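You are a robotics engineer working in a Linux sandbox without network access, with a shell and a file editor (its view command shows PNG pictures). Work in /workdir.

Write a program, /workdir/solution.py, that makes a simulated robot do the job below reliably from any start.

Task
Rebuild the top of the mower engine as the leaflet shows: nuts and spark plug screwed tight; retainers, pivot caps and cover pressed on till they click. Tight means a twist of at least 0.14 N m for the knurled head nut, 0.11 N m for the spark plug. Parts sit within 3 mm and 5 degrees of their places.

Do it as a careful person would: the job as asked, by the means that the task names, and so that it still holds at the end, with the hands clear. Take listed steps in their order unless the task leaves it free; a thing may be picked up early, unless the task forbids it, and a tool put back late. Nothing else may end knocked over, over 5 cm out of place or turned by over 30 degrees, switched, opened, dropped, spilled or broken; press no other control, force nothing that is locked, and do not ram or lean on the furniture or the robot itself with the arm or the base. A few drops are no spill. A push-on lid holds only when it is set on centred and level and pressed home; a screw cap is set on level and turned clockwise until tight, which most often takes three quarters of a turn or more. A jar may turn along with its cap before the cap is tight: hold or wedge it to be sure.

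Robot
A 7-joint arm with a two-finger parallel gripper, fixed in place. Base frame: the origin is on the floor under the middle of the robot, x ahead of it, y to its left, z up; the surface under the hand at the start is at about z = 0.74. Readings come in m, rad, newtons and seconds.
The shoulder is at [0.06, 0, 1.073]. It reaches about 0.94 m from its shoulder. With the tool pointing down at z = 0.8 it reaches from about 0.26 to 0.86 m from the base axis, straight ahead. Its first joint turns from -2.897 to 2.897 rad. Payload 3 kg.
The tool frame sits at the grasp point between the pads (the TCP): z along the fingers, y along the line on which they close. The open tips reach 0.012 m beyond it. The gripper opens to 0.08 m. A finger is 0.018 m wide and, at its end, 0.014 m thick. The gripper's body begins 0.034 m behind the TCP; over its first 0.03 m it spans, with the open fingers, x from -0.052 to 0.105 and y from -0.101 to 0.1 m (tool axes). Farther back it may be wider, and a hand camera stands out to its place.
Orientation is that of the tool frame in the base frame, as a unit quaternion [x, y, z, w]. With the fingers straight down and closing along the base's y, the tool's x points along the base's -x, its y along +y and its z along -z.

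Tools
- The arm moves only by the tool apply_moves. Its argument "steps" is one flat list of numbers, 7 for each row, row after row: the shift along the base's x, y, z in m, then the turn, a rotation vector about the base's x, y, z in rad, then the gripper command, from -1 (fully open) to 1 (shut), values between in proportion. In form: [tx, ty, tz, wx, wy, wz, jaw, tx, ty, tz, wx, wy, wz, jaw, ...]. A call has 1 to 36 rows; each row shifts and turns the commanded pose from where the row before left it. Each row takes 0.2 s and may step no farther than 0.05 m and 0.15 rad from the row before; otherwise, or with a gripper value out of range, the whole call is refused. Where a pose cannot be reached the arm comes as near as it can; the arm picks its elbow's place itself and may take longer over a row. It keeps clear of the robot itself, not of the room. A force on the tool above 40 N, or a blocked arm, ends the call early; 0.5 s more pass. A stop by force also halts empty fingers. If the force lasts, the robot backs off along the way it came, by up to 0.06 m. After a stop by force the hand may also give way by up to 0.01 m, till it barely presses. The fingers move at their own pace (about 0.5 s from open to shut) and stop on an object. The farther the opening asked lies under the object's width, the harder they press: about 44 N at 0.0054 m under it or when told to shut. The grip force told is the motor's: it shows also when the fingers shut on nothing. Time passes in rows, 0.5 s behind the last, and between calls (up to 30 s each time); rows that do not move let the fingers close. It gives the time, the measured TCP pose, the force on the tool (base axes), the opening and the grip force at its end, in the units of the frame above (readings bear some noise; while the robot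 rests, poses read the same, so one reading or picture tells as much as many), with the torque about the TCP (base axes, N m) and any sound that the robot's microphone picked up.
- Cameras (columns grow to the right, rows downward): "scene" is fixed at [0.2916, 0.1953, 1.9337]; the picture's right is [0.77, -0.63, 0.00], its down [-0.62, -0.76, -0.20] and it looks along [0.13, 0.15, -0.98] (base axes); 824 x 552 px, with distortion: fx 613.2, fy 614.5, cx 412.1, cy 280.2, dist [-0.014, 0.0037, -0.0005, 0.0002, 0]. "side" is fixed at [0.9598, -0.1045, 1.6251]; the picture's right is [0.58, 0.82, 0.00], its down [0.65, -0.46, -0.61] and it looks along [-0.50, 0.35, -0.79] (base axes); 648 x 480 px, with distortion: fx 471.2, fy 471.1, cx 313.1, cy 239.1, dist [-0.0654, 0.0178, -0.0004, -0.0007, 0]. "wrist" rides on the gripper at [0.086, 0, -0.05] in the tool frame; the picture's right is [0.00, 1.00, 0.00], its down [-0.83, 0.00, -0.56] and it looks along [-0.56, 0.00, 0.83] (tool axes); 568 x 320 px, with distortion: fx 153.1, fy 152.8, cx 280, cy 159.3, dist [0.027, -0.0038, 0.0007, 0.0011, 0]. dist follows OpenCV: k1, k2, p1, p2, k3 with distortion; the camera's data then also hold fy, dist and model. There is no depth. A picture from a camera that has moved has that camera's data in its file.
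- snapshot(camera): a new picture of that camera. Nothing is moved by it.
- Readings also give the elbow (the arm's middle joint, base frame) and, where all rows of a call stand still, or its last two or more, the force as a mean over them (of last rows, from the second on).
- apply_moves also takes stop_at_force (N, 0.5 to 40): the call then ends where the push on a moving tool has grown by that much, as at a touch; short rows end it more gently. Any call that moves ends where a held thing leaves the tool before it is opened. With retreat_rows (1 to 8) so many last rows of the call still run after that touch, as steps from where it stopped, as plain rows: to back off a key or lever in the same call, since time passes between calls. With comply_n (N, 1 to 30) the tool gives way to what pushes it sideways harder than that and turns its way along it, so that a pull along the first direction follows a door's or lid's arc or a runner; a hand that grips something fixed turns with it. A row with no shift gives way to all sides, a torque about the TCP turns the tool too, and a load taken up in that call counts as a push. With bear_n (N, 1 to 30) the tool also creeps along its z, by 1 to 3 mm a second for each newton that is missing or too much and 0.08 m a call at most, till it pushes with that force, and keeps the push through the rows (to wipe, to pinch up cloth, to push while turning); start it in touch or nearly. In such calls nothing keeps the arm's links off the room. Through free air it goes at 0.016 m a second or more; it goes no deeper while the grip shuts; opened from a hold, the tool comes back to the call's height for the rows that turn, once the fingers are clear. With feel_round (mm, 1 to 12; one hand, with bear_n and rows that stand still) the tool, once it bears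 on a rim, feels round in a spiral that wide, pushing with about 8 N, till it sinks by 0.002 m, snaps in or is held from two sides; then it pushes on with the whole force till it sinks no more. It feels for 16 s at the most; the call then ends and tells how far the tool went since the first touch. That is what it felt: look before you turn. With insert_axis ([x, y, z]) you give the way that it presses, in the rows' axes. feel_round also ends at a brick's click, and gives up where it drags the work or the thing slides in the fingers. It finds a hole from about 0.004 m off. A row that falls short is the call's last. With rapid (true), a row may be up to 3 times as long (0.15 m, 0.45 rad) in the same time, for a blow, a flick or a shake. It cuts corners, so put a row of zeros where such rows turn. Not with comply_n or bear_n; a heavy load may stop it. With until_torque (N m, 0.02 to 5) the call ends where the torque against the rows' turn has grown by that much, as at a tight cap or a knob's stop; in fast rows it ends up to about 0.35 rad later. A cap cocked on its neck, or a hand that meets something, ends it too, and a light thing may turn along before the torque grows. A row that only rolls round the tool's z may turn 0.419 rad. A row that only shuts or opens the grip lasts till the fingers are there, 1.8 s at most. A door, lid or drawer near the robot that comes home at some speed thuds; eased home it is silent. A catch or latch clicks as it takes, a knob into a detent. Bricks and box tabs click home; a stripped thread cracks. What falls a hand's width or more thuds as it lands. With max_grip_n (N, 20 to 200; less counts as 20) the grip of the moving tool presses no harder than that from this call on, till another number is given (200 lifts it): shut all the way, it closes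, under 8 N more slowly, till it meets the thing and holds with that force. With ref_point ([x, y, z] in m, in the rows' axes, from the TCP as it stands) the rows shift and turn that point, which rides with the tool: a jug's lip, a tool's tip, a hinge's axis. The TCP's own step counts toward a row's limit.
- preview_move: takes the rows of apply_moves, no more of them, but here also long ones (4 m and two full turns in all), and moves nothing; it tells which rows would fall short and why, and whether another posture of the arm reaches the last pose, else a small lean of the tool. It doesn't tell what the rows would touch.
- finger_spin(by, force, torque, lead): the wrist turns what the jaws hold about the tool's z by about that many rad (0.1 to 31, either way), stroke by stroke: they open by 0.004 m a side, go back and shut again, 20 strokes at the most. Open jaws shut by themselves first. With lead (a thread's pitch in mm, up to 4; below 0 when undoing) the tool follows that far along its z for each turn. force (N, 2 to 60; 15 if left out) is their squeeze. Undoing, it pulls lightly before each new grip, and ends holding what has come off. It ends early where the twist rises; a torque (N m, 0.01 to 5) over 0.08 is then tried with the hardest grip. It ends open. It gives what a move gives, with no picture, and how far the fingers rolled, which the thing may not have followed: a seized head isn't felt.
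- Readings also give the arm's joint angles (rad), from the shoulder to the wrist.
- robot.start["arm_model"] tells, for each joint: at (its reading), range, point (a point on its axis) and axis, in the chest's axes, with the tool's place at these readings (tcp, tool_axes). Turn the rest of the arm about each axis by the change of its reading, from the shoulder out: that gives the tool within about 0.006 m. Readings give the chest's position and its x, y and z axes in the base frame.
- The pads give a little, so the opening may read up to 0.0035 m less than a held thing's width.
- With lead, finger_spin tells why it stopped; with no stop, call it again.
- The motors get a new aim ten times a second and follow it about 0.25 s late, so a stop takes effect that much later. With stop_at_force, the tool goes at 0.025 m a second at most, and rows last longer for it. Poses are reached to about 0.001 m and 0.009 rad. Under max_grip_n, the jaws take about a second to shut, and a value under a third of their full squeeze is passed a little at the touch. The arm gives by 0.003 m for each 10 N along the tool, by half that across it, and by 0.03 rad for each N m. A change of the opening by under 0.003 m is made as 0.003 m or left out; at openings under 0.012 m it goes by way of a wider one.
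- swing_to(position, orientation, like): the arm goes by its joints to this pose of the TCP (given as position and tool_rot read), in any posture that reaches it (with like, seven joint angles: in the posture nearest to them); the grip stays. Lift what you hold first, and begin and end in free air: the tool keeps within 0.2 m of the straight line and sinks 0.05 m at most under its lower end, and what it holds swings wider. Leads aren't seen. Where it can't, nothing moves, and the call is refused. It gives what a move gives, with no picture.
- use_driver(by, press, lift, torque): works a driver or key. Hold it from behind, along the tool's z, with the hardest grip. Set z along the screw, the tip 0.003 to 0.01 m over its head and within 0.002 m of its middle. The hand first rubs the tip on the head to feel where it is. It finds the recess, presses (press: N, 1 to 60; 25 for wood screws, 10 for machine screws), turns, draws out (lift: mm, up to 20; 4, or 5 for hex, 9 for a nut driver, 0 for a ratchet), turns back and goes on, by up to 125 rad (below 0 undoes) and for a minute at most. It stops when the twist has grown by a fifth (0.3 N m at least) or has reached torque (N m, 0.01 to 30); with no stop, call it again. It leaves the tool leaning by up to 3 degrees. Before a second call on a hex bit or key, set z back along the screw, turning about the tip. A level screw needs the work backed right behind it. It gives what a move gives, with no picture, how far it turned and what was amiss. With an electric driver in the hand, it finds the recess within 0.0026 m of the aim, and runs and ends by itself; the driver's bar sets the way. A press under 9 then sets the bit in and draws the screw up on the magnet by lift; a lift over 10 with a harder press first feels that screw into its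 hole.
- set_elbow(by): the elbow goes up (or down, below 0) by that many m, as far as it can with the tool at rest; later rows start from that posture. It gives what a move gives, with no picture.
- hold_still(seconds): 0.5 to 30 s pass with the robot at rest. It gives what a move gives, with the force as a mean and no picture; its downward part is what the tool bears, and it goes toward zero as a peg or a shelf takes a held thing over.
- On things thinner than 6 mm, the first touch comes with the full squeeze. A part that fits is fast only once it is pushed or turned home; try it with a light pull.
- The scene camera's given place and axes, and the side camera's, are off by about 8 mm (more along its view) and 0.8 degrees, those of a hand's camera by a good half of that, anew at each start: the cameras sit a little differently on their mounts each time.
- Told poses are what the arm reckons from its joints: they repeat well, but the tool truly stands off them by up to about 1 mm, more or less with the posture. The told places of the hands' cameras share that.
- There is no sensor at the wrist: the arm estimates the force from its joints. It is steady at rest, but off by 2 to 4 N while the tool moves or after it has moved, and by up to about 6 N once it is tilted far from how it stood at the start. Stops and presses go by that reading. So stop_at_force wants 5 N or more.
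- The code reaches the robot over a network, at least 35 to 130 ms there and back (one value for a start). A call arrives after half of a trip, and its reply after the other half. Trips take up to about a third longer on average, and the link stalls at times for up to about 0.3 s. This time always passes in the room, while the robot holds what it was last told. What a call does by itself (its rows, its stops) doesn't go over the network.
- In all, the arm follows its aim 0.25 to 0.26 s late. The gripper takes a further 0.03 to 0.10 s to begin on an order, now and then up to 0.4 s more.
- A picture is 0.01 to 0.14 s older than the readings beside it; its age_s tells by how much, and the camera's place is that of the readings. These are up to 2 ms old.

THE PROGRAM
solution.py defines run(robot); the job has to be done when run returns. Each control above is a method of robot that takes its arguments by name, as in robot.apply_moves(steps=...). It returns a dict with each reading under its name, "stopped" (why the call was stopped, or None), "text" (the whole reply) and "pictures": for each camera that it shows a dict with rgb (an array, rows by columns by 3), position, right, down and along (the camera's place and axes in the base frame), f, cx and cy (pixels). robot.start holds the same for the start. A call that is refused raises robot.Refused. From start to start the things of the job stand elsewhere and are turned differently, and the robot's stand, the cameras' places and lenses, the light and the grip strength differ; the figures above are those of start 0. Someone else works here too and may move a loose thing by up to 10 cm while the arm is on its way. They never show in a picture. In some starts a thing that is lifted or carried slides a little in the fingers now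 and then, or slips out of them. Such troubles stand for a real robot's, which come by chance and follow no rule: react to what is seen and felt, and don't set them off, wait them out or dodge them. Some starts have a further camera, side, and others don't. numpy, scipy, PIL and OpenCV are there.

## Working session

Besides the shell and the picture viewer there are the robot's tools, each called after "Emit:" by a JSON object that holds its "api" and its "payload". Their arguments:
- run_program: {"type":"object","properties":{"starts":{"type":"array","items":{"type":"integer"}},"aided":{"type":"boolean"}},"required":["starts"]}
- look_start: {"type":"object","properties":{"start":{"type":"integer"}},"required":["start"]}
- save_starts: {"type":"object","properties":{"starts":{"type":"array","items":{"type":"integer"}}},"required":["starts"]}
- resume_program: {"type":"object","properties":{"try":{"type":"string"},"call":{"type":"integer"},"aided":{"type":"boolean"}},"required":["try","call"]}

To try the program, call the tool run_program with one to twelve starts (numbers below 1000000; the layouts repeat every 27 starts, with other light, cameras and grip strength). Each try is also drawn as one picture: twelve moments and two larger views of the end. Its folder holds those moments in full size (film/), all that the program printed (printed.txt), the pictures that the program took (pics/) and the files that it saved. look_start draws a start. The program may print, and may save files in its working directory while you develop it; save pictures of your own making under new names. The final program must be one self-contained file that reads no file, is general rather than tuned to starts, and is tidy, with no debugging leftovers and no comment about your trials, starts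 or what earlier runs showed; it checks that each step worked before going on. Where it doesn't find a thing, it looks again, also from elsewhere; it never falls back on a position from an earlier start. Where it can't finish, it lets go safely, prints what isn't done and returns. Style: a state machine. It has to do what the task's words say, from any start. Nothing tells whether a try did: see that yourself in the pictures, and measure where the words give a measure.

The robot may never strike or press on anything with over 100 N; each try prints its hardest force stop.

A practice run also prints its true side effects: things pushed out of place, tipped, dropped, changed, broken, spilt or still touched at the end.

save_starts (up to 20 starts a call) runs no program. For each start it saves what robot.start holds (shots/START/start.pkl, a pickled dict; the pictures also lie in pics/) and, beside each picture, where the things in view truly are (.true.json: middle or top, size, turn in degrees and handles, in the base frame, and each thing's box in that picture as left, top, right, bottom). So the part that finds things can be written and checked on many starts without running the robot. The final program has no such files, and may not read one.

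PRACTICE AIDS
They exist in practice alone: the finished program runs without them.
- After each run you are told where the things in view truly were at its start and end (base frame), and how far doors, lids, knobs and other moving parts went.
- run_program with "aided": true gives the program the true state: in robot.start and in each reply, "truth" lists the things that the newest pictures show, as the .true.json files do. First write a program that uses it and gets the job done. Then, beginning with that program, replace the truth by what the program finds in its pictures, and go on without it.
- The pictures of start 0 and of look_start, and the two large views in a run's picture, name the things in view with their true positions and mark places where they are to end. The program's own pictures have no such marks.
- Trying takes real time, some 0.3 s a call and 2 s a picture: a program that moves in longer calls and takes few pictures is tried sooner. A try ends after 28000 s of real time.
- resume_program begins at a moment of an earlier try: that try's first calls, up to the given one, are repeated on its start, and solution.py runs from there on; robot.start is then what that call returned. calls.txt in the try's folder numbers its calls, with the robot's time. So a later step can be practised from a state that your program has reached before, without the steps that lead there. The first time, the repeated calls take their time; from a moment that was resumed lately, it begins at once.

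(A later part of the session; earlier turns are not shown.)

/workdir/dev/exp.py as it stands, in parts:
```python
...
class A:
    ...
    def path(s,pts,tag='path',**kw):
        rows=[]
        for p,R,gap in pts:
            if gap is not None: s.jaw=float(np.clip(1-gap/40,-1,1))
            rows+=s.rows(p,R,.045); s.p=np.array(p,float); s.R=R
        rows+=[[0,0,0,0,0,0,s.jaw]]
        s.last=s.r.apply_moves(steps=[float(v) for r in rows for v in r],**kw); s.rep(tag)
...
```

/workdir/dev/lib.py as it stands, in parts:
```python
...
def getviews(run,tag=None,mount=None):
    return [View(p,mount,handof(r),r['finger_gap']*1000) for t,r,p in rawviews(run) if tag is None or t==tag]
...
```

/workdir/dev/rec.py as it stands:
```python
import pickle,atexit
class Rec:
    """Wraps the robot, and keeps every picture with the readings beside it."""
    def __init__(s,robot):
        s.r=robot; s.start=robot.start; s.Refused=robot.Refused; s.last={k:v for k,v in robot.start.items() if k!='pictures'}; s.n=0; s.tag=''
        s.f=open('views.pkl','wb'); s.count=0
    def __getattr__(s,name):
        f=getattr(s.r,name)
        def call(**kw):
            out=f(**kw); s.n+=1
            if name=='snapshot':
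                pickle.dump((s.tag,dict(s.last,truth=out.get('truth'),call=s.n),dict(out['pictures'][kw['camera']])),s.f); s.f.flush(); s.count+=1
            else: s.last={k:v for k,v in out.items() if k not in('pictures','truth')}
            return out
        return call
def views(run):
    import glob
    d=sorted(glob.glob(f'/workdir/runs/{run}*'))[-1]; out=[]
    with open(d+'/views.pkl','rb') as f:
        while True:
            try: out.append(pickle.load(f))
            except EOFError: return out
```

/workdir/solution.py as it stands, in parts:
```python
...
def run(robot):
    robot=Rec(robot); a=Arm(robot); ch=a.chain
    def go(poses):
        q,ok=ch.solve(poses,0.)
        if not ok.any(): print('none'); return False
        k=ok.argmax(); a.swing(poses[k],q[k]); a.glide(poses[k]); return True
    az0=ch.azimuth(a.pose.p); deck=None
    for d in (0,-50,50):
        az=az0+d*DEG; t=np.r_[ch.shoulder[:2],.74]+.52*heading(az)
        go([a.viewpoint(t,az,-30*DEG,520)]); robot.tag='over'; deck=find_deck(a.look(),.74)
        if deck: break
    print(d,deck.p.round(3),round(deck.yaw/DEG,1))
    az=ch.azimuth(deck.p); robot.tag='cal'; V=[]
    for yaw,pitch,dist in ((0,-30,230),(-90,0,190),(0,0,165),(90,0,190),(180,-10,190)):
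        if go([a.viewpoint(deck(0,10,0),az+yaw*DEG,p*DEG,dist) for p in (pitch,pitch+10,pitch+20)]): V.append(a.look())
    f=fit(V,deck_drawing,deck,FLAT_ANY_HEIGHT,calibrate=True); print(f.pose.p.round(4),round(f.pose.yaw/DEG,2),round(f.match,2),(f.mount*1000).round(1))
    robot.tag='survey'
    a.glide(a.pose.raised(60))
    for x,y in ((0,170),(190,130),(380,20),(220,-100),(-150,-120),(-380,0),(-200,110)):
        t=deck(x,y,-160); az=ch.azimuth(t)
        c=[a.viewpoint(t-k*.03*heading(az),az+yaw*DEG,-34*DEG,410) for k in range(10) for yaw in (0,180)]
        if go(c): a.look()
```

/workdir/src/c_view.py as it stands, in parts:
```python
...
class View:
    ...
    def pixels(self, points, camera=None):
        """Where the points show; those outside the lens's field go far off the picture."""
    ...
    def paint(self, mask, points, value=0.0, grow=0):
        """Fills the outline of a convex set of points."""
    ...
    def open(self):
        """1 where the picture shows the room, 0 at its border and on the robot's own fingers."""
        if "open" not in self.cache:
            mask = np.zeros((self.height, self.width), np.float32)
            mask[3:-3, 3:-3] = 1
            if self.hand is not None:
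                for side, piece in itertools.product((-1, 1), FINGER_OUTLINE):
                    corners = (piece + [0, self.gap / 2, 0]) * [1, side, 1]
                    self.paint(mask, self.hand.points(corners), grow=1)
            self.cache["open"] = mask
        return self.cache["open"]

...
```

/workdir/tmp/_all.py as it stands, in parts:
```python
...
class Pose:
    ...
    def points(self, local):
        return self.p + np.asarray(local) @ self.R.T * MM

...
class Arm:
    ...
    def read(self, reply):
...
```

View /workdir/tmp/a.png

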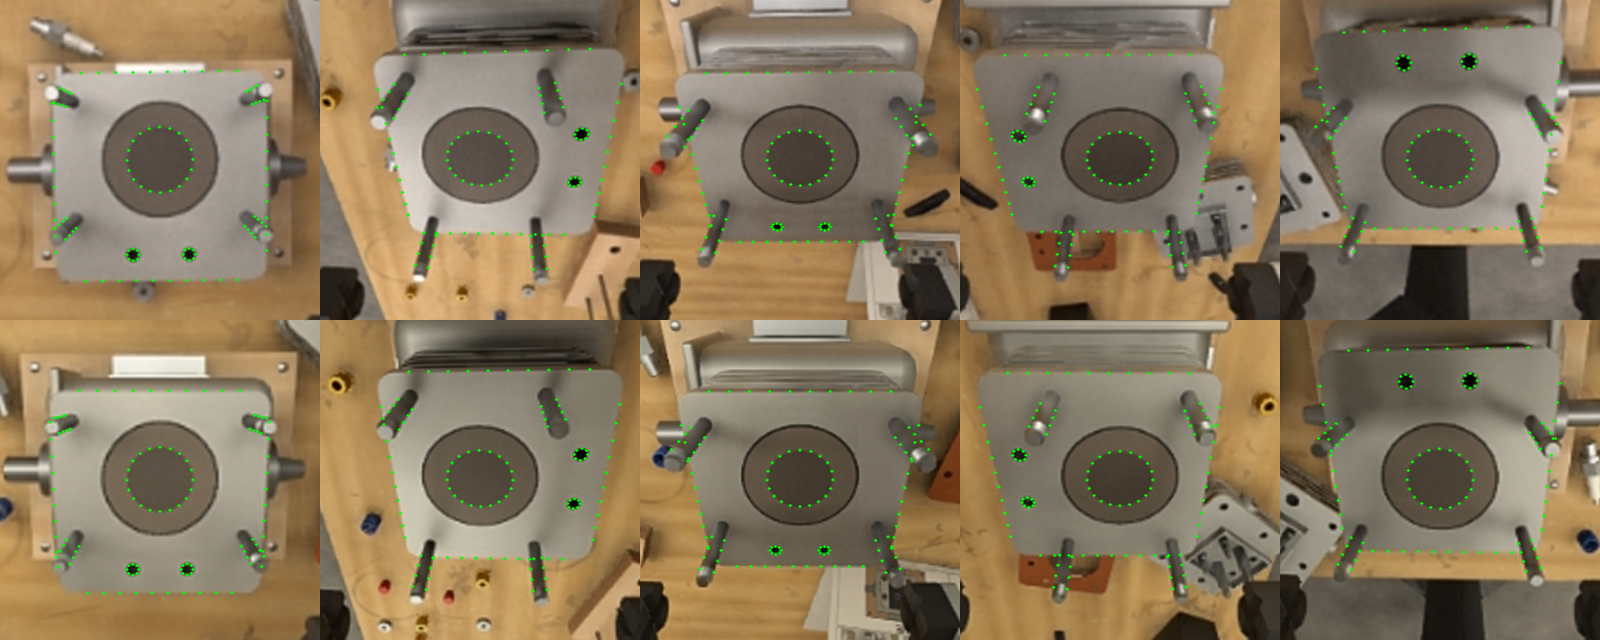

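View /workdir/tmp/b.png

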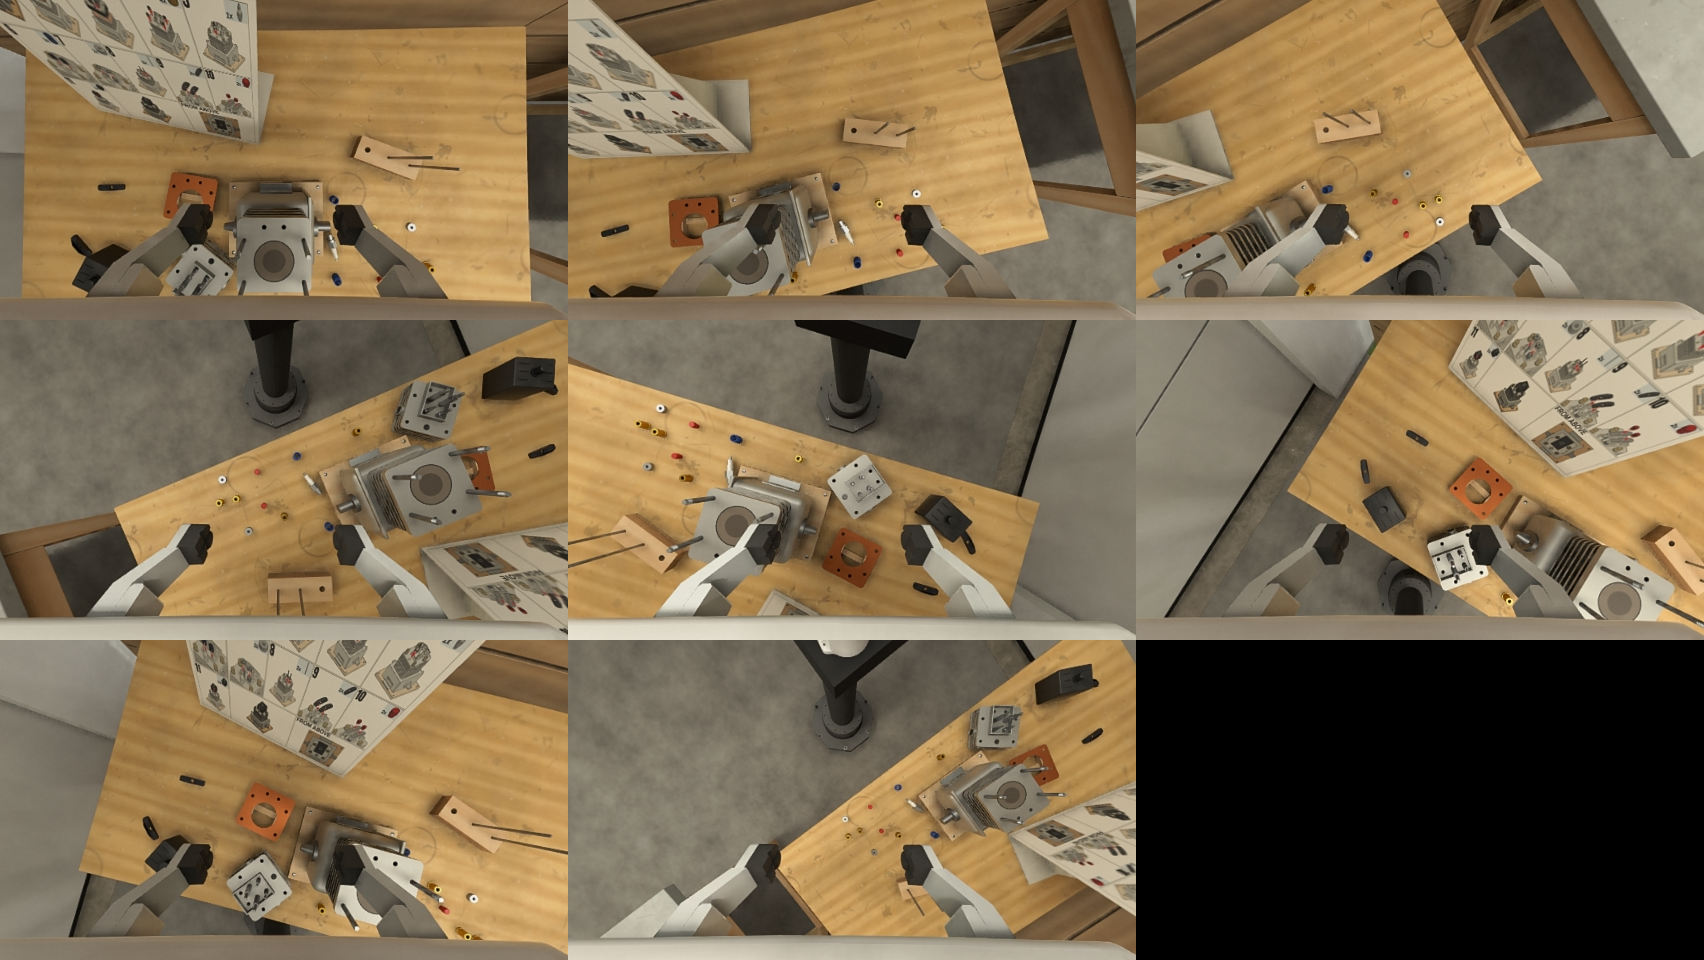

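```bash
cd /workdir; python - <<'E'
s=open('src/c_view.py').read()
s=s.replace("""                    self.paint(mask, self.hand.points(corners), grow=1)
""","""                    self.paint(mask, self.hand.points(corners), grow=1)
                mask[int(self.pixels(self.hand(24, 0, -34))[1]) - 6:] = 0
""")
open('src/c_view.py','w').write(s)
s=open('solution.py').read()
s=s.replace("FLAT_ANY_HEIGHT,calibrate","FLAT_ANY_HEIGHT,(10,8,6,4,3,2,1.5),calibrate")
open('solution.py','w').write(s)
E
python -c "
import sys; sys.path.insert(0,'dev')
from lib import *
print([int(v.pixels(v.hand(24,0,-34))[1]) for v in getviews('037_start29','over')+getviews('037_start27','over')])"
```

```text
[296, 296]
```

Emit:
{"api": "run_program", "payload": {"starts": [30,31,32,33,34,35,36,37,38,39,40,41]}}

```text
start 30: the program crashed; ended at 3 s after 3 calls; force stops 0; side effects: none; picture: runs/038_start30/film.png
truly, at the start (base frame, m): copper head gasket middle [0.325, 0.631, 0.755], turned -38.0 degrees; cylinder head middle [0.169, 0.53, 0.78], turned 110.0 degrees; push rod middle [0.677, 0.316, 0.808], turned -46.0 degrees; valve spring middle [0.6, 0.103, 0.75], turned 57.0 degrees; rocker arm middle [0.244, 0.834, 0.745], turned 172.0 degrees; push rod middle [0.712, 0.277, 0.808], turned -46.0 degrees; valve spring middle [0.673, 0.481, 0.75], turned -108.0 degrees; rocker arm middle [0.407, 0.706, 0.745], turned 1.0 degrees; knurled head nut middle [0.539, 0.266, 0.749], turned -26.0 degrees; knurled head nut middle [0.514, 0.223, 0.749], turned 132.0 degrees; knurled head nut middle [0.703, -0.018, 0.749], turned 86.0 degrees; knurled head nut middle [0.553, 0.21, 0.749], turned 41.0 degrees; spark plug middle [0.45, 0.205, 0.75], turned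 -124.0 degrees; spring retainer middle [0.557, 0.576, 0.744], turned 118.0 degrees; spring retainer middle [0.755, 0.442, 0.744], turned 97.0 degrees; red pivot cap middle [0.589, 0.148, 0.748], turned 51.0 degrees
truly, at the end (base frame, m): copper head gasket middle [0.325, 0.631, 0.755], turned -38.0 degrees; cylinder head middle [0.169, 0.53, 0.78], turned 110.0 degrees; push rod middle [0.677, 0.316, 0.808], turned -46.0 degrees; valve spring middle [0.6, 0.103, 0.75], turned 57.0 degrees; rocker arm middle [0.244, 0.834, 0.745], turned 172.0 degrees; push rod middle [0.712, 0.277, 0.808], turned -46.0 degrees; valve spring middle [0.673, 0.481, 0.75], turned -108.0 degrees; rocker arm middle [0.407, 0.706, 0.745], turned 1.0 degrees; knurled head nut middle [0.539, 0.266, 0.749], turned -26.0 degrees; knurled head nut middle [0.514, 0.223, 0.749], turned 132.0 degrees; knurled head nut middle [0.703, -0.018, 0.749], turned 86.0 degrees; knurled head nut middle [0.553, 0.21, 0.749], turned 41.0 degrees; spark plug middle [0.45, 0.205, 0.75], turned -124.0 degrees; spring retainer middle [0.557, 0.576, 0.744], turned 118.0 degrees; spring retainer middle [0.755, 0.442, 0.744], turned 97.0 degrees; red pivot cap middle [0.589, 0.148, 0.748], turned 51.0 degrees
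Traceback (most recent call last):
  File "solution.py", line 14, in run
    go([a.viewpoint(t,az,-30*DEG,520)]); robot.tag='over'; deck=find_deck(a.look(),.74)
    ~~^^^^^^^^^^^^^^^^^^^^^^^^^^^^^^^^^
  File "solution.py", line 10, in go
    k=ok.argmax(); a.swing(poses[k],q[k]); a.glide(poses[k]); return True
                                           ~~~~~~~^^^^^^^^^^
  File "/workdir/tmp/_all.py", line 665, in glide
    if not self.follow(poses, step):
           ~~~~~~~~~~~^^^^^^^^^^^^^
  File "/workdir/tmp/_all.py", line 661, in follow
    return self.send([(pose, self.opening) for pose in rows + [last] * rest], **options)
           ~~~~~~~~~^^^^^^^^^^^^^^^^^^^^^^^^^^^^^^^^^^^^^^^^^^^^^^^^^^^^^^^^^^^^^^^^^^^^
  File "/workdir/tmp/_all.py", line 648, in send
    self.read(self.robot.apply_moves(steps=[float(v) for v in steps], **options))
              ~~~~~~~~~~~~~~~~~~~~~~^^^^^^^^^^^^^^^^^^^^^^^^^^^^^^^^^^^^^^^^^^^^
  File "/workdir/dev/rec.py", line 10, in call
    out=f(**kw); s.n+=1
Refused: -1.005 is not a number from -1 to 1

start 31: the program ran to its end; ended at 52 s after 41 calls; force stops 0; side effects: none; picture: runs/038_start31/film.png
truly, at the start (base frame, m): copper head gasket middle [0.244, 0.627, 0.755], turned -58.0 degrees; cylinder head middle [0.17, 0.448, 0.78], turned -127.0 degrees; push rod middle [0.606, 0.213, 0.808], turned -50.0 degrees; valve spring middle [0.332, 0.27, 0.75], turned 159.0 degrees; rocker arm middle [0.146, 0.718, 0.745], turned -90.0 degrees; push rod middle [0.638, 0.172, 0.808], turned -50.0 degrees; valve spring middle [0.383, 0.134, 0.75], turned 82.0 degrees; rocker arm middle [0.079, 0.527, 0.745], turned -57.0 degrees; knurled head nut middle [0.459, 0.089, 0.749], turned 25.0 degrees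; knurled head nut middle [0.405, 0.199, 0.749], turned -5.0 degrees; knurled head nut middle [0.601, 0.391, 0.749], turned -139.0 degrees; knurled head nut middle [0.567, 0.045, 0.749], turned -4.0 degrees; spark plug middle [0.459, 0.517, 0.75], turned -12.0 degrees; spring retainer middle [0.742, 0.386, 0.744], turned 114.0 degrees; spring retainer middle [0.471, 0.143, 0.744], turned 146.0 degrees; red pivot cap middle [0.778, 0.241, 0.748], turned 175.0 degrees
truly, at the end (base frame, m): copper head gasket middle [0.244, 0.627, 0.755], turned -58.0 degrees; cylinder head middle [0.17, 0.448, 0.78], turned -127.0 degrees; push rod middle [0.606, 0.213, 0.808], turned -50.0 degrees; valve spring middle [0.332, 0.27, 0.75], turned 159.0 degrees; rocker arm middle [0.146, 0.718, 0.745], turned -90.0 degrees; push rod middle [0.638, 0.172, 0.808], turned -50.0 degrees; valve spring middle [0.383, 0.134, 0.75], turned 82.0 degrees; rocker arm middle [0.079, 0.527, 0.745], turned -57.0 degrees; knurled head nut middle [0.459, 0.089, 0.749], turned 25.0 degrees; knurled head nut middle [0.405, 0.199, 0.749], turned -5.0 degrees; knurled head nut middle [0.601, 0.391, 0.749], turned -139.0 degrees; knurled head nut middle [0.567, 0.045, 0.749], turned -4.0 degrees; spark plug middle [0.459, 0.517, 0.75], turned -12.0 degrees; spring retainer middle [0.742, 0.386, 0.744], turned 114.0 degrees; spring retainer middle [0.471, 0.143, 0.744], turned 146.0 degrees; red pivot cap middle [0.778, 0.241, 0.748], turned 175.0 degrees
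0 [0.376 0.381 0.901] -45.5
[0.379  0.3793 0.9009] -44.95 0.88 [ 0.4  0.8  1.   1.4 -6.5 -4. ]

start 32: the program ran to its end; ended at 54 s after 41 calls; force stops 0; side effects: none; picture: runs/038_start32/film.png
truly, at the start (base frame, m): copper head gasket middle [0.745, 0.125, 0.755], turned -90.0 degrees; cylinder head middle [0.587, 0.19, 0.78], turned -56.0 degrees; push rod middle [0.719, -0.414, 0.808], turned -95.0 degrees; valve spring middle [0.552, -0.259, 0.75], turned -64.0 degrees; rocker arm middle [0.577, 0.053, 0.745], turned 72.0 degrees; push rod middle [0.713, -0.466, 0.808], turned -95.0 degrees; valve spring middle [0.505, -0.244, 0.75], turned -97.0 degrees; rocker arm middle [0.556, 0.324, 0.745], turned 80.0 degrees; knurled head nut middle [0.595, -0.253, 0.749], turned 114.0 degrees; knurled head nut middle [0.645, -0.385, 0.749], turned -179.0 degrees; knurled head nut middle [0.531, -0.337, 0.749], turned 115.0 degrees; knurled head nut middle [0.531, -0.55, 0.749], turned 135.0 degrees; spark plug middle [0.59, -0.073, 0.75], turned 178.0 degrees; spring retainer middle [0.628, -0.49, 0.744], turned -158.0 degrees; spring retainer middle [0.807, -0.279, 0.744], turned -19.0 degrees; red pivot cap middle [0.821, -0.207, 0.748], turned -1.0 degrees
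truly, at the end (base frame, m): copper head gasket middle [0.745, 0.125, 0.755], turned -90.0 degrees; cylinder head middle [0.587, 0.19, 0.78], turned -56.0 degrees; push rod middle [0.719, -0.414, 0.808], turned -95.0 degrees; valve spring middle [0.552, -0.259, 0.75], turned -64.0 degrees; rocker arm middle [0.577, 0.053, 0.745], turned 72.0 degrees; push rod middle [0.713, -0.466, 0.808], turned -95.0 degrees; valve spring middle [0.505, -0.244, 0.75], turned -97.0 degrees; rocker arm middle [0.556, 0.324, 0.745], turned 80.0 degrees; knurled head nut middle [0.595, -0.253, 0.749], turned 114.0 degrees; knurled head nut middle [0.645, -0.385, 0.749], turned -179.0 degrees; knurled head nut middle [0.531, -0.337, 0.749], turned 115.0 degrees; knurled head nut middle [0.531, -0.55, 0.749], turned 135.0 degrees; spark plug middle [0.59, -0.073, 0.75], turned 178.0 degrees; spring retainer middle [0.628, -0.49, 0.744], turned -158.0 degrees; spring retainer middle [0.807, -0.279, 0.744], turned -19.0 degrees; red pivot cap middle [0.821, -0.207, 0.748], turned -1.0 degrees
0 [ 0.687 -0.098  0.898] -89.7
[ 0.6867 -0.0999  0.8993] -89.94 0.89 [-1.2  1.6 -3.9  3.7  4.2  2.9]

start 33: the program ran to its end; ended at 53 s after 41 calls; force stops 0; side effects: none; picture: runs/038_start33/film.png
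truly, at the start (base frame, m): copper head gasket middle [0.329, 0.614, 0.755], turned -34.0 degrees; cylinder head middle [0.197, 0.425, 0.78], turned -32.0 degrees; push rod middle [0.647, 0.196, 0.808], turned -44.0 degrees; valve spring middle [0.435, 0.099, 0.75], turned -81.0 degrees; rocker arm middle [0.155, 0.689, 0.745], turned -90.0 degrees; push rod middle [0.684, 0.158, 0.808], turned -44.0 degrees; valve spring middle [0.548, 0.044, 0.75], turned 44.0 degrees; rocker arm middle [0.277, 0.733, 0.745], turned 162.0 degrees; knurled head nut middle [0.502, 0.188, 0.749], turned 104.0 degrees; knurled head nut middle [0.406, 0.135, 0.749], turned 35.0 degrees; knurled head nut middle [0.722, 0.443, 0.749], turned -24.0 degrees; knurled head nut middle [0.369, 0.223, 0.749], turned -122.0 degrees; spark plug middle [0.72, -0.004, 0.75], turned 170.0 degrees; spring retainer middle [0.606, -0.013, 0.744], turned -123.0 degrees; spring retainer middle [0.765, 0.109, 0.744], turned 137.0 degrees; red pivot cap middle [0.575, 0.384, 0.748], turned -142.0 degrees
truly, at the end (base frame, m): copper head gasket middle [0.329, 0.614, 0.755], turned -34.0 degrees; cylinder head middle [0.197, 0.425, 0.78], turned -32.0 degrees; push rod middle [0.647, 0.196, 0.808], turned -44.0 degrees; valve spring middle [0.435, 0.099, 0.75], turned -81.0 degrees; rocker arm middle [0.155, 0.689, 0.745], turned -90.0 degrees; push rod middle [0.684, 0.158, 0.808], turned -44.0 degrees; valve spring middle [0.548, 0.044, 0.75], turned 44.0 degrees; rocker arm middle [0.277, 0.733, 0.745], turned 162.0 degrees; knurled head nut middle [0.502, 0.188, 0.749], turned 104.0 degrees; knurled head nut middle [0.406, 0.135, 0.749], turned 35.0 degrees; knurled head nut middle [0.722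, 0.443, 0.749], turned -24.0 degrees; knurled head nut middle [0.369, 0.223, 0.749], turned -122.0 degrees; spark plug middle [0.72, -0.004, 0.75], turned 170.0 degrees; spring retainer middle [0.606, -0.013, 0.744], turned -123.0 degrees; spring retainer middle [0.765, 0.109, 0.744], turned 137.0 degrees; red pivot cap middle [0.575, 0.384, 0.748], turned -142.0 degrees
0 [0.416 0.346 0.899] -44.9
[0.414  0.3445 0.8993] -44.62 0.91 [ 1.3 -3.1 -0.3 -2.9  3.  -4.8]

start 34: the program ran to its end; ended at 57 s after 41 calls; force stops 0; side effects: none; picture: runs/038_start34/film.png
truly, at the start (base frame, m): copper head gasket middle [0.219, 0.649, 0.755], turned -54.0 degrees; cylinder head middle [0.056, 0.56, 0.78], turned -17.0 degrees; push rod middle [0.599, 0.321, 0.808], turned -39.0 degrees; valve spring middle [0.496, 0.193, 0.75], turned -144.0 degrees; rocker arm middle [0.022, 0.799, 0.745], turned -59.0 degrees; push rod middle [0.639, 0.287, 0.808], turned -39.0 degrees; valve spring middle [0.19, 0.338, 0.75], turned -85.0 degrees; rocker arm middle [0.165, 0.797, 0.745], turned -50.0 degrees; knurled head nut middle [0.348, 0.28, 0.749], turned -128.0 degrees; knurled head nut middle [0.176, 0.401, 0.749], turned 161.0 degrees; knurled head nut middle [0.568, 0.238, 0.749], turned 146.0 degrees; knurled head nut middle [0.596, 0.207, 0.749], turned -75.0 degrees; spark plug middle [0.483, 0.491, 0.75], turned -111.0 degrees; spring retainer middle [0.297, 0.284, 0.744], turned -127.0 degrees; spring retainer middle [0.667, 0.233, 0.744], turned 15.0 degrees; red pivot cap middle [0.237, 0.35, 0.748], turned 122.0 degrees
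truly, at the end (base frame, m): copper head gasket middle [0.219, 0.649, 0.755], turned -54.0 degrees; cylinder head middle [0.056, 0.56, 0.78], turned -17.0 degrees; push rod middle [0.599, 0.321, 0.808], turned -39.0 degrees; valve spring middle [0.496, 0.193, 0.75], turned -144.0 degrees; rocker arm middle [0.022, 0.799, 0.745], turned -59.0 degrees; push rod middle [0.639, 0.287, 0.808], turned -39.0 degrees; valve spring middle [0.19, 0.338, 0.75], turned -85.0 degrees; rocker arm middle [0.165, 0.797, 0.745], turned -50.0 degrees; knurled head nut middle [0.348, 0.28, 0.749], turned -128.0 degrees; knurled head nut middle [0.176, 0.401, 0.749], turned 161.0 degrees; knurled head nut middle [0.568, 0.238, 0.749], turned 146.0 degrees; knurled head nut middle [0.596, 0.207, 0.749], turned -75.0 degrees; spark plug middle [0.483, 0.491, 0.75], turned -111.0 degrees; spring retainer middle [0.297, 0.284, 0.744], turned -127.0 degrees; spring retainer middle [0.667, 0.233, 0.744], turned 15.0 degrees; red pivot cap middle [0.237, 0.35, 0.748], turned 122.0 degrees
0 [0.31  0.446 0.897] -44.9
[0.3081 0.4505 0.8996] -44.81 0.9 [ 2.  -1.9 -4.6 -3.7  2.4 -2.2]

start 35: the program ran to its end; ended at 54 s after 41 calls; force stops 0; side effects: none; picture: runs/038_start35/film.png
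truly, at the start (base frame, m): copper head gasket middle [0.5, 0.654, 0.755], turned -97.0 degrees; cylinder head middle [0.295, 0.591, 0.78], turned -85.0 degrees; push rod middle [0.494, 0.126, 0.808], turned -71.0 degrees; valve spring middle [0.63, 0.381, 0.75], turned 129.0 degrees; rocker arm middle [0.391, 0.641, 0.745], turned 15.0 degrees; push rod middle [0.51, 0.076, 0.808], turned -71.0 degrees; valve spring middle [0.314, 0.323, 0.75], turned -33.0 degrees; rocker arm middle [0.655, 0.436, 0.745], turned -109.0 degrees; knurled head nut middle [0.31, 0.188, 0.749], turned -180.0 degrees; knurled head nut middle [0.584, 0.337, 0.749], turned -119.0 degrees; knurled head nut middle [0.388, -0.028, 0.749], turned -100.0 degrees; knurled head nut middle [0.609, 0.168, 0.749], turned -116.0 degrees; spark plug middle [0.6, 0.262, 0.75], turned 27.0 degrees; spring retainer middle [0.335, 0.251, 0.744], turned -14.0 degrees; spring retainer middle [0.337, -0.053, 0.744], turned 31.0 degrees; red pivot cap middle [0.335, 0.042, 0.748], turned 14.0 degrees
truly, at the end (base frame, m): copper head gasket middle [0.5, 0.654, 0.755], turned -97.0 degrees; cylinder head middle [0.295, 0.591, 0.78], turned -85.0 degrees; push rod middle [0.494, 0.126, 0.808], turned -71.0 degrees; valve spring middle [0.63, 0.381, 0.75], turned 129.0 degrees; rocker arm middle [0.391, 0.641, 0.745], turned 15.0 degrees; push rod middle [0.51, 0.076, 0.808], turned -71.0 degrees; valve spring middle [0.314, 0.323, 0.75], turned -33.0 degrees; rocker arm middle [0.655, 0.436, 0.745], turned -109.0 degrees; knurled head nut middle [0.31, 0.188, 0.749], turned -180.0 degrees; knurled head nut middle [0.584, 0.337, 0.749], turned -119.0 degrees; knurled head nut middle [0.388, -0.028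, 0.749], turned -100.0 degrees; knurled head nut middle [0.609, 0.168, 0.749], turned -116.0 degrees; spark plug middle [0.6, 0.262, 0.75], turned 27.0 degrees; spring retainer middle [0.335, 0.251, 0.744], turned -14.0 degrees; spring retainer middle [0.337, -0.053, 0.744], turned 31.0 degrees; red pivot cap middle [0.335, 0.042, 0.748], turned 14.0 degrees
0 [0.436 0.395 0.902] -89.6
[0.4367 0.4004 0.8998] -90.11 0.9 [ 1.   2.3  4.1 -6.3  0.2  4. ]

start 36: the program ran to its end; ended at 59 s after 41 calls; force stops 0; side effects: none; picture: runs/038_start36/film.png
truly, at the start (base frame, m): copper head gasket middle [0.533, 0.176, 0.755], turned -79.0 degrees; cylinder head middle [0.364, 0.159, 0.78], turned -87.0 degrees; push rod middle [0.546, -0.356, 0.808], turned -89.0 degrees; valve spring middle [0.485, -0.241, 0.75], turned -3.0 degrees; rocker arm middle [0.649, 0.096, 0.745], turned -96.0 degrees; push rod middle [0.546, -0.409, 0.808], turned -89.0 degrees; valve spring middle [0.389, -0.338, 0.75], turned 164.0 degrees; rocker arm middle [0.583, 0.465, 0.745], turned 134.0 degrees; knurled head nut middle [0.339, -0.302, 0.749], turned -1.0 degrees; knurled head nut middle [0.36, -0.153, 0.749], turned -87.0 degrees; knurled head nut middle [0.4, -0.421, 0.749], turned 173.0 degrees; knurled head nut middle [0.361, -0.473, 0.749], turned -94.0 degrees; spark plug middle [0.426, -0.294, 0.75], turned 140.0 degrees; spring retainer middle [0.645, -0.373, 0.744], turned 100.0 degrees; spring retainer middle [0.463, -0.428, 0.744], turned -1.0 degrees; red pivot cap middle [0.343, -0.072, 0.748], turned -42.0 degrees
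truly, at the end (base frame, m): copper head gasket middle [0.533, 0.176, 0.755], turned -79.0 degrees; cylinder head middle [0.364, 0.159, 0.78], turned -87.0 degrees; push rod middle [0.546, -0.356, 0.808], turned -89.0 degrees; valve spring middle [0.485, -0.241, 0.75], turned -3.0 degrees; rocker arm middle [0.649, 0.096, 0.745], turned -96.0 degrees; push rod middle [0.546, -0.409, 0.808], turned -89.0 degrees; valve spring middle [0.389, -0.338, 0.75], turned 164.0 degrees; rocker arm middle [0.583, 0.465, 0.745], turned 134.0 degrees; knurled head nut middle [0.339, -0.302, 0.749], turned -1.0 degrees; knurled head nut middle [0.36, -0.153, 0.749], turned -87.0 degrees; knurled head nut middle [0.4, -0.421, 0.749], turned 173.0 degrees; knurled head nut middle [0.361, -0.473, 0.749], turned -94.0 degrees; spark plug middle [0.426, -0.294, 0.75], turned 140.0 degrees; spring retainer middle [0.645, -0.373, 0.744], turned 100.0 degrees; spring retainer middle [0.463, -0.428, 0.744], turned -1.0 degrees; red pivot cap middle [0.343, -0.072, 0.748], turned -42.0 degrees
0 [ 0.479 -0.051  0.907] -89.9
[ 0.4815 -0.0496  0.902 ] -90.25 0.51 [ 1.9 -0.   3.3 -4.1  0.7  5.7]

start 37: the program ran to its end; ended at 54 s after 41 calls; force stops 0; side effects: none; picture: runs/038_start37/film.png
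truly, at the start (base frame, m): copper head gasket middle [0.556, -0.05, 0.755], turned -103.0 degrees; cylinder head middle [0.307, -0.076, 0.78], turned 99.0 degrees; push rod middle [0.5, -0.568, 0.808], turned -87.0 degrees; valve spring middle [0.314, -0.55, 0.75], turned 172.0 degrees; rocker arm middle [0.512, 0.128, 0.745], turned -49.0 degrees; push rod middle [0.502, -0.62, 0.808], turned -87.0 degrees; valve spring middle [0.436, -0.504, 0.75], turned 170.0 degrees; rocker arm middle [0.286, 0.123, 0.745], turned 109.0 degrees; knurled head nut middle [0.29, -0.431, 0.749], turned -64.0 degrees; knurled head nut middle [0.339, -0.607, 0.749], turned -117.0 degrees; knurled head nut middle [0.598, -0.304, 0.749], turned -92.0 degrees; knurled head nut middle [0.428, -0.649, 0.749], turned 131.0 degrees; spark plug middle [0.585, -0.248, 0.75], turned -81.0 degrees; spring retainer middle [0.337, -0.708, 0.744], turned 5.0 degrees; spring retainer middle [0.265, -0.639, 0.744], turned 127.0 degrees; red pivot cap middle [0.264, -0.278, 0.748], turned -62.0 degrees
truly, at the end (base frame, m): copper head gasket middle [0.556, -0.05, 0.755], turned -103.0 degrees; cylinder head middle [0.307, -0.076, 0.78], turned 99.0 degrees; push rod middle [0.5, -0.568, 0.808], turned -87.0 degrees; valve spring middle [0.314, -0.55, 0.75], turned 172.0 degrees; rocker arm middle [0.512, 0.128, 0.745], turned -49.0 degrees; push rod middle [0.502, -0.62, 0.808], turned -87.0 degrees; valve spring middle [0.436, -0.504, 0.75], turned 170.0 degrees; rocker arm middle [0.286, 0.123, 0.745], turned 109.0 degrees; knurled head nut middle [0.29, -0.431, 0.749], turned -64.0 degrees; knurled head nut middle [0.339, -0.607, 0.749], turned -117.0 degrees; knurled head nut middle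 [0.598, -0.304, 0.749], turned -92.0 degrees; knurled head nut middle [0.428, -0.649, 0.749], turned 131.0 degrees; spark plug middle [0.585, -0.248, 0.75], turned -81.0 degrees; spring retainer middle [0.337, -0.708, 0.744], turned 5.0 degrees; spring retainer middle [0.265, -0.639, 0.744], turned 127.0 degrees; red pivot cap middle [0.264, -0.278, 0.748], turned -62.0 degrees
0 [ 0.438 -0.3    0.895] -90.3
[ 0.437  -0.3008  0.9001] -90.18 0.9 [ 1.2 -1.5 -6.4 -5.  -6.8 -6.4]

start 38: the program ran to its end; ended at 55 s after 41 calls; force stops 0; side effects: none; picture: runs/038_start38/film.png
truly, at the start (base frame, m): copper head gasket middle [0.46, 0.616, 0.755], turned -38.0 degrees; cylinder head middle [0.339, 0.491, 0.78], turned -113.0 degrees; push rod middle [0.786, 0.415, 0.808], turned -76.0 degrees; valve spring middle [0.491, 0.318, 0.75], turned -65.0 degrees; rocker arm middle [0.404, 0.718, 0.745], turned 111.0 degrees; push rod middle [0.798, 0.364, 0.808], turned -76.0 degrees; valve spring middle [0.536, 0.237, 0.75], turned 125.0 degrees; rocker arm middle [0.646, 0.537, 0.745], turned 51.0 degrees; knurled head nut middle [0.519, 0.287, 0.749], turned -55.0 degrees; knurled head nut middle [0.644, 0.085, 0.749], turned 49.0 degrees; knurled head nut middle [0.859, 0.284, 0.749], turned 60.0 degrees; knurled head nut middle [0.736, 0.055, 0.749], turned -155.0 degrees; spark plug middle [0.84, 0.102, 0.75], turned 36.0 degrees; spring retainer middle [0.83, 0.243, 0.744], turned 78.0 degrees; spring retainer middle [0.902, 0.141, 0.744], turned 120.0 degrees; red pivot cap middle [0.603, 0.189, 0.748], turned 175.0 degrees
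truly, at the end (base frame, m): copper head gasket middle [0.46, 0.616, 0.755], turned -38.0 degrees; cylinder head middle [0.339, 0.491, 0.78], turned -113.0 degrees; push rod middle [0.786, 0.415, 0.808], turned -76.0 degrees; valve spring middle [0.491, 0.318, 0.75], turned -65.0 degrees; rocker arm middle [0.404, 0.718, 0.745], turned 111.0 degrees; push rod middle [0.798, 0.364, 0.808], turned -76.0 degrees; valve spring middle [0.536, 0.237, 0.75], turned 125.0 degrees; rocker arm middle [0.646, 0.537, 0.745], turned 51.0 degrees; knurled head nut middle [0.519, 0.287, 0.749], turned -55.0 degrees; knurled head nut middle [0.644, 0.085, 0.749], turned 49.0 degrees; knurled head nut middle [0.859, 0.284, 0.749], turned 60.0 degrees; knurled head nut middle [0.736, 0.055, 0.749], turned -155.0 degrees; spark plug middle [0.84, 0.102, 0.75], turned 36.0 degrees; spring retainer middle [0.83, 0.243, 0.744], turned 78.0 degrees; spring retainer middle [0.902, 0.141, 0.744], turned 120.0 degrees; red pivot cap middle [0.603, 0.189, 0.748], turned 175.0 degrees
0 [0.55  0.412 0.9  ] -45.1
[0.5562 0.4148 0.8988] -44.91 0.88 [-3.8  0.1  0.  -8.3  0.5 -3.5]

start 39: the program ran to its end; ended at 55 s after 41 calls; force stops 0; side effects: none; picture: runs/038_start39/film.png
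truly, at the start (base frame, m): copper head gasket middle [0.795, 0.163, 0.755], turned -106.0 degrees; cylinder head middle [0.563, 0.13, 0.78], turned -174.0 degrees; push rod middle [0.796, -0.328, 0.808], turned -72.0 degrees; valve spring middle [0.717, -0.484, 0.75], turned -2.0 degrees; rocker arm middle [0.577, 0.45, 0.745], turned -63.0 degrees; push rod middle [0.81, -0.379, 0.808], turned -73.0 degrees; valve spring middle [0.609, -0.215, 0.75], turned -101.0 degrees; rocker arm middle [0.839, 0.291, 0.745], turned 18.0 degrees; knurled head nut middle [0.535, -0.015, 0.749], turned 24.0 degrees; knurled head nut middle [0.697, -0.225, 0.749], turned 153.0 degrees; knurled head nut middle [0.583, -0.354, 0.749], turned -89.0 degrees; knurled head nut middle [0.626, -0.396, 0.749], turned -29.0 degrees; spark plug middle [0.854, -0.355, 0.75], turned -171.0 degrees; spring retainer middle [0.528, -0.092, 0.744], turned -74.0 degrees; spring retainer middle [0.616, -0.513, 0.744], turned -23.0 degrees; red pivot cap middle [0.76, -0.214, 0.748], turned -126.0 degrees
truly, at the end (base frame, m): copper head gasket middle [0.795, 0.163, 0.755], turned -106.0 degrees; cylinder head middle [0.563, 0.13, 0.78], turned -174.0 degrees; push rod middle [0.796, -0.328, 0.808], turned -72.0 degrees; valve spring middle [0.717, -0.484, 0.75], turned -2.0 degrees; rocker arm middle [0.577, 0.45, 0.745], turned -63.0 degrees; push rod middle [0.81, -0.379, 0.808], turned -73.0 degrees; valve spring middle [0.609, -0.215, 0.75], turned -101.0 degrees; rocker arm middle [0.839, 0.291, 0.745], turned 18.0 degrees; knurled head nut middle [0.535, -0.015, 0.749], turned 24.0 degrees; knurled head nut middle [0.697, -0.225, 0.749], turned 153.0 degrees; knurled head nut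 middle [0.583, -0.354, 0.749], turned -89.0 degrees; knurled head nut middle [0.626, -0.396, 0.749], turned -29.0 degrees; spark plug middle [0.854, -0.355, 0.75], turned -171.0 degrees; spring retainer middle [0.528, -0.092, 0.744], turned -74.0 degrees; spring retainer middle [0.616, -0.513, 0.744], turned -23.0 degrees; red pivot cap middle [0.76, -0.214, 0.748], turned -126.0 degrees
0 [ 0.69  -0.052  0.889] -90.3
[ 0.6864 -0.0506  0.9005] -90.2 0.91 [ 2.8 -2.2 -8.2 -0.3 -2.7  0.4]

start 40: the program crashed; ended at 3 s after 3 calls; force stops 0; side effects: none; picture: runs/038_start40/film.png
truly, at the start (base frame, m): copper head gasket middle [0.263, 0.72, 0.755], turned -49.0 degrees; cylinder head middle [0.153, 0.607, 0.78], turned -26.0 degrees; push rod middle [0.636, 0.371, 0.808], turned -47.0 degrees; valve spring middle [0.47, 0.314, 0.75], turned -127.0 degrees; rocker arm middle [0.076, 0.741, 0.745], turned -16.0 degrees; push rod middle [0.67, 0.332, 0.808], turned -47.0 degrees; valve spring middle [0.821, 0.383, 0.75], turned 122.0 degrees; rocker arm middle [0.174, 0.816, 0.745], turned -79.0 degrees; knurled head nut middle [0.53, 0.282, 0.749], turned 120.0 degrees; knurled head nut middle [0.689, 0.49, 0.749], turned 116.0 degrees; knurled head nut middle [0.563, 0.197, 0.749], turned 101.0 degrees; knurled head nut middle [0.605, 0.217, 0.749], turned 160.0 degrees; spark plug middle [0.485, 0.203, 0.75], turned -35.0 degrees; spring retainer middle [0.672, 0.11, 0.744], turned 113.0 degrees; spring retainer middle [0.608, 0.567, 0.744], turned -69.0 degrees; red pivot cap middle [0.355, 0.317, 0.748], turned 80.0 degrees
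truly, at the end (base frame, m): copper head gasket middle [0.263, 0.72, 0.755], turned -49.0 degrees; cylinder head middle [0.153, 0.607, 0.78], turned -26.0 degrees; push rod middle [0.636, 0.371, 0.808], turned -47.0 degrees; valve spring middle [0.47, 0.314, 0.75], turned -127.0 degrees; rocker arm middle [0.076, 0.741, 0.745], turned -16.0 degrees; push rod middle [0.67, 0.332, 0.808], turned -47.0 degrees; valve spring middle [0.821, 0.383, 0.75], turned 122.0 degrees; rocker arm middle [0.174, 0.816, 0.745], turned -79.0 degrees; knurled head nut middle [0.53, 0.282, 0.749], turned 120.0 degrees; knurled head nut middle [0.689, 0.49, 0.749], turned 116.0 degrees; knurled head nut middle [0.563, 0.197, 0.749], turned 101.0 degrees; knurled head nut middle [0.605, 0.217, 0.749], turned 160.0 degrees; spark plug middle [0.485, 0.203, 0.75], turned -35.0 degrees; spring retainer middle [0.672, 0.11, 0.744], turned 113.0 degrees; spring retainer middle [0.608, 0.567, 0.744], turned -69.0 degrees; red pivot cap middle [0.355, 0.317, 0.748], turned 80.0 degrees
Traceback (most recent call last):
  File "solution.py", line 14, in run
    go([a.viewpoint(t,az,-30*DEG,520)]); robot.tag='over'; deck=find_deck(a.look(),.74)
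    ~~^^^^^^^^^^^^^^^^^^^^^^^^^^^^^^^^^
  File "solution.py", line 10, in go
    k=ok.argmax(); a.swing(poses[k],q[k]); a.glide(poses[k]); return True
                                           ~~~~~~~^^^^^^^^^^
  File "/workdir/tmp/_all.py", line 665, in glide
    if not self.follow(poses, step):
           ~~~~~~~~~~~^^^^^^^^^^^^^
  File "/workdir/tmp/_all.py", line 661, in follow
    return self.send([(pose, self.opening) for pose in rows + [last] * rest], **options)
           ~~~~~~~~~^^^^^^^^^^^^^^^^^^^^^^^^^^^^^^^^^^^^^^^^^^^^^^^^^^^^^^^^^^^^^^^^^^^^
  File "/workdir/tmp/_all.py", line 648, in send
    self.read(self.robot.apply_moves(steps=[float(v) for v in steps], **options))
              ~~~~~~~~~~~~~~~~~~~~~~^^^^^^^^^^^^^^^^^^^^^^^^^^^^^^^^^^^^^^^^^^^^
  File "/workdir/dev/rec.py", line 10, in call
    out=f(**kw); s.n+=1
Refused: -1.0025000000000004 is not a number from -1 to 1

start 41: the program crashed; ended at 3 s after 3 calls; force stops 0; side effects: none; picture: runs/038_start41/film.png
truly, at the start (base frame, m): copper head gasket middle [0.362, 0.642, 0.755], turned -51.0 degrees; cylinder head middle [0.196, 0.55, 0.78], turned -101.0 degrees; push rod middle [0.698, 0.239, 0.808], turned -52.0 degrees; valve spring middle [0.582, 0.303, 0.75], turned 174.0 degrees; rocker arm middle [0.147, 0.755, 0.745], turned -154.0 degrees; push rod middle [0.729, 0.197, 0.808], turned -52.0 degrees; valve spring middle [0.829, 0.155, 0.75], turned -177.0 degrees; rocker arm middle [0.237, 0.753, 0.745], turned -96.0 degrees; knurled head nut middle [0.547, 0.199, 0.749], turned 156.0 degrees; knurled head nut middle [0.586, 0.093, 0.749], turned 91.0 degrees; knurled head nut middle [0.577, 0.154, 0.749], turned -144.0 degrees; knurled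 head nut middle [0.591, 0.232, 0.749], turned -25.0 degrees; spark plug middle [0.511, 0.127, 0.75], turned -65.0 degrees; spring retainer middle [0.838, 0.257, 0.744], turned 70.0 degrees; spring retainer middle [0.829, 0.343, 0.744], turned 171.0 degrees; red pivot cap middle [0.361, 0.365, 0.748], turned -65.0 degrees
truly, at the end (base frame, m): copper head gasket middle [0.362, 0.642, 0.755], turned -51.0 degrees; cylinder head middle [0.196, 0.55, 0.78], turned -101.0 degrees; push rod middle [0.698, 0.239, 0.808], turned -52.0 degrees; valve spring middle [0.582, 0.303, 0.75], turned 174.0 degrees; rocker arm middle [0.147, 0.755, 0.745], turned -154.0 degrees; push rod middle [0.729, 0.197, 0.808], turned -52.0 degrees; valve spring middle [0.829, 0.155, 0.75], turned -177.0 degrees; rocker arm middle [0.237, 0.753, 0.745], turned -96.0 degrees; knurled head nut middle [0.547, 0.199, 0.749], turned 156.0 degrees; knurled head nut middle [0.586, 0.093, 0.749], turned 91.0 degrees; knurled head nut middle [0.577, 0.154, 0.749], turned -144.0 degrees; knurled head nut middle [0.591, 0.232, 0.749], turned -25.0 degrees; spark plug middle [0.511, 0.127, 0.75], turned -65.0 degrees; spring retainer middle [0.838, 0.257, 0.744], turned 70.0 degrees; spring retainer middle [0.829, 0.343, 0.744], turned 171.0 degrees; red pivot cap middle [0.361, 0.365, 0.748], turned -65.0 degrees
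Traceback (most recent call last):
  File "solution.py", line 14, in run
    go([a.viewpoint(t,az,-30*DEG,520)]); robot.tag='over'; deck=find_deck(a.look(),.74)
    ~~^^^^^^^^^^^^^^^^^^^^^^^^^^^^^^^^^
  File "solution.py", line 10, in go
    k=ok.argmax(); a.swing(poses[k],q[k]); a.glide(poses[k]); return True
                                           ~~~~~~~^^^^^^^^^^
  File "/workdir/tmp/_all.py", line 665, in glide
    if not self.follow(poses, step):
           ~~~~~~~~~~~^^^^^^^^^^^^^
  File "/workdir/tmp/_all.py", line 661, in follow
    return self.send([(pose, self.opening) for pose in rows + [last] * rest], **options)
           ~~~~~~~~~^^^^^^^^^^^^^^^^^^^^^^^^^^^^^^^^^^^^^^^^^^^^^^^^^^^^^^^^^^^^^^^^^^^^
  File "/workdir/tmp/_all.py", line 648, in send
    self.read(self.robot.apply_moves(steps=[float(v) for v in steps], **options))
              ~~~~~~~~~~~~~~~~~~~~~~^^^^^^^^^^^^^^^^^^^^^^^^^^^^^^^^^^^^^^^^^^^^
  File "/workdir/dev/rec.py", line 10, in call
    out=f(**kw); s.n+=1
Refused: -1.005 is not a number from -1 to 1
```

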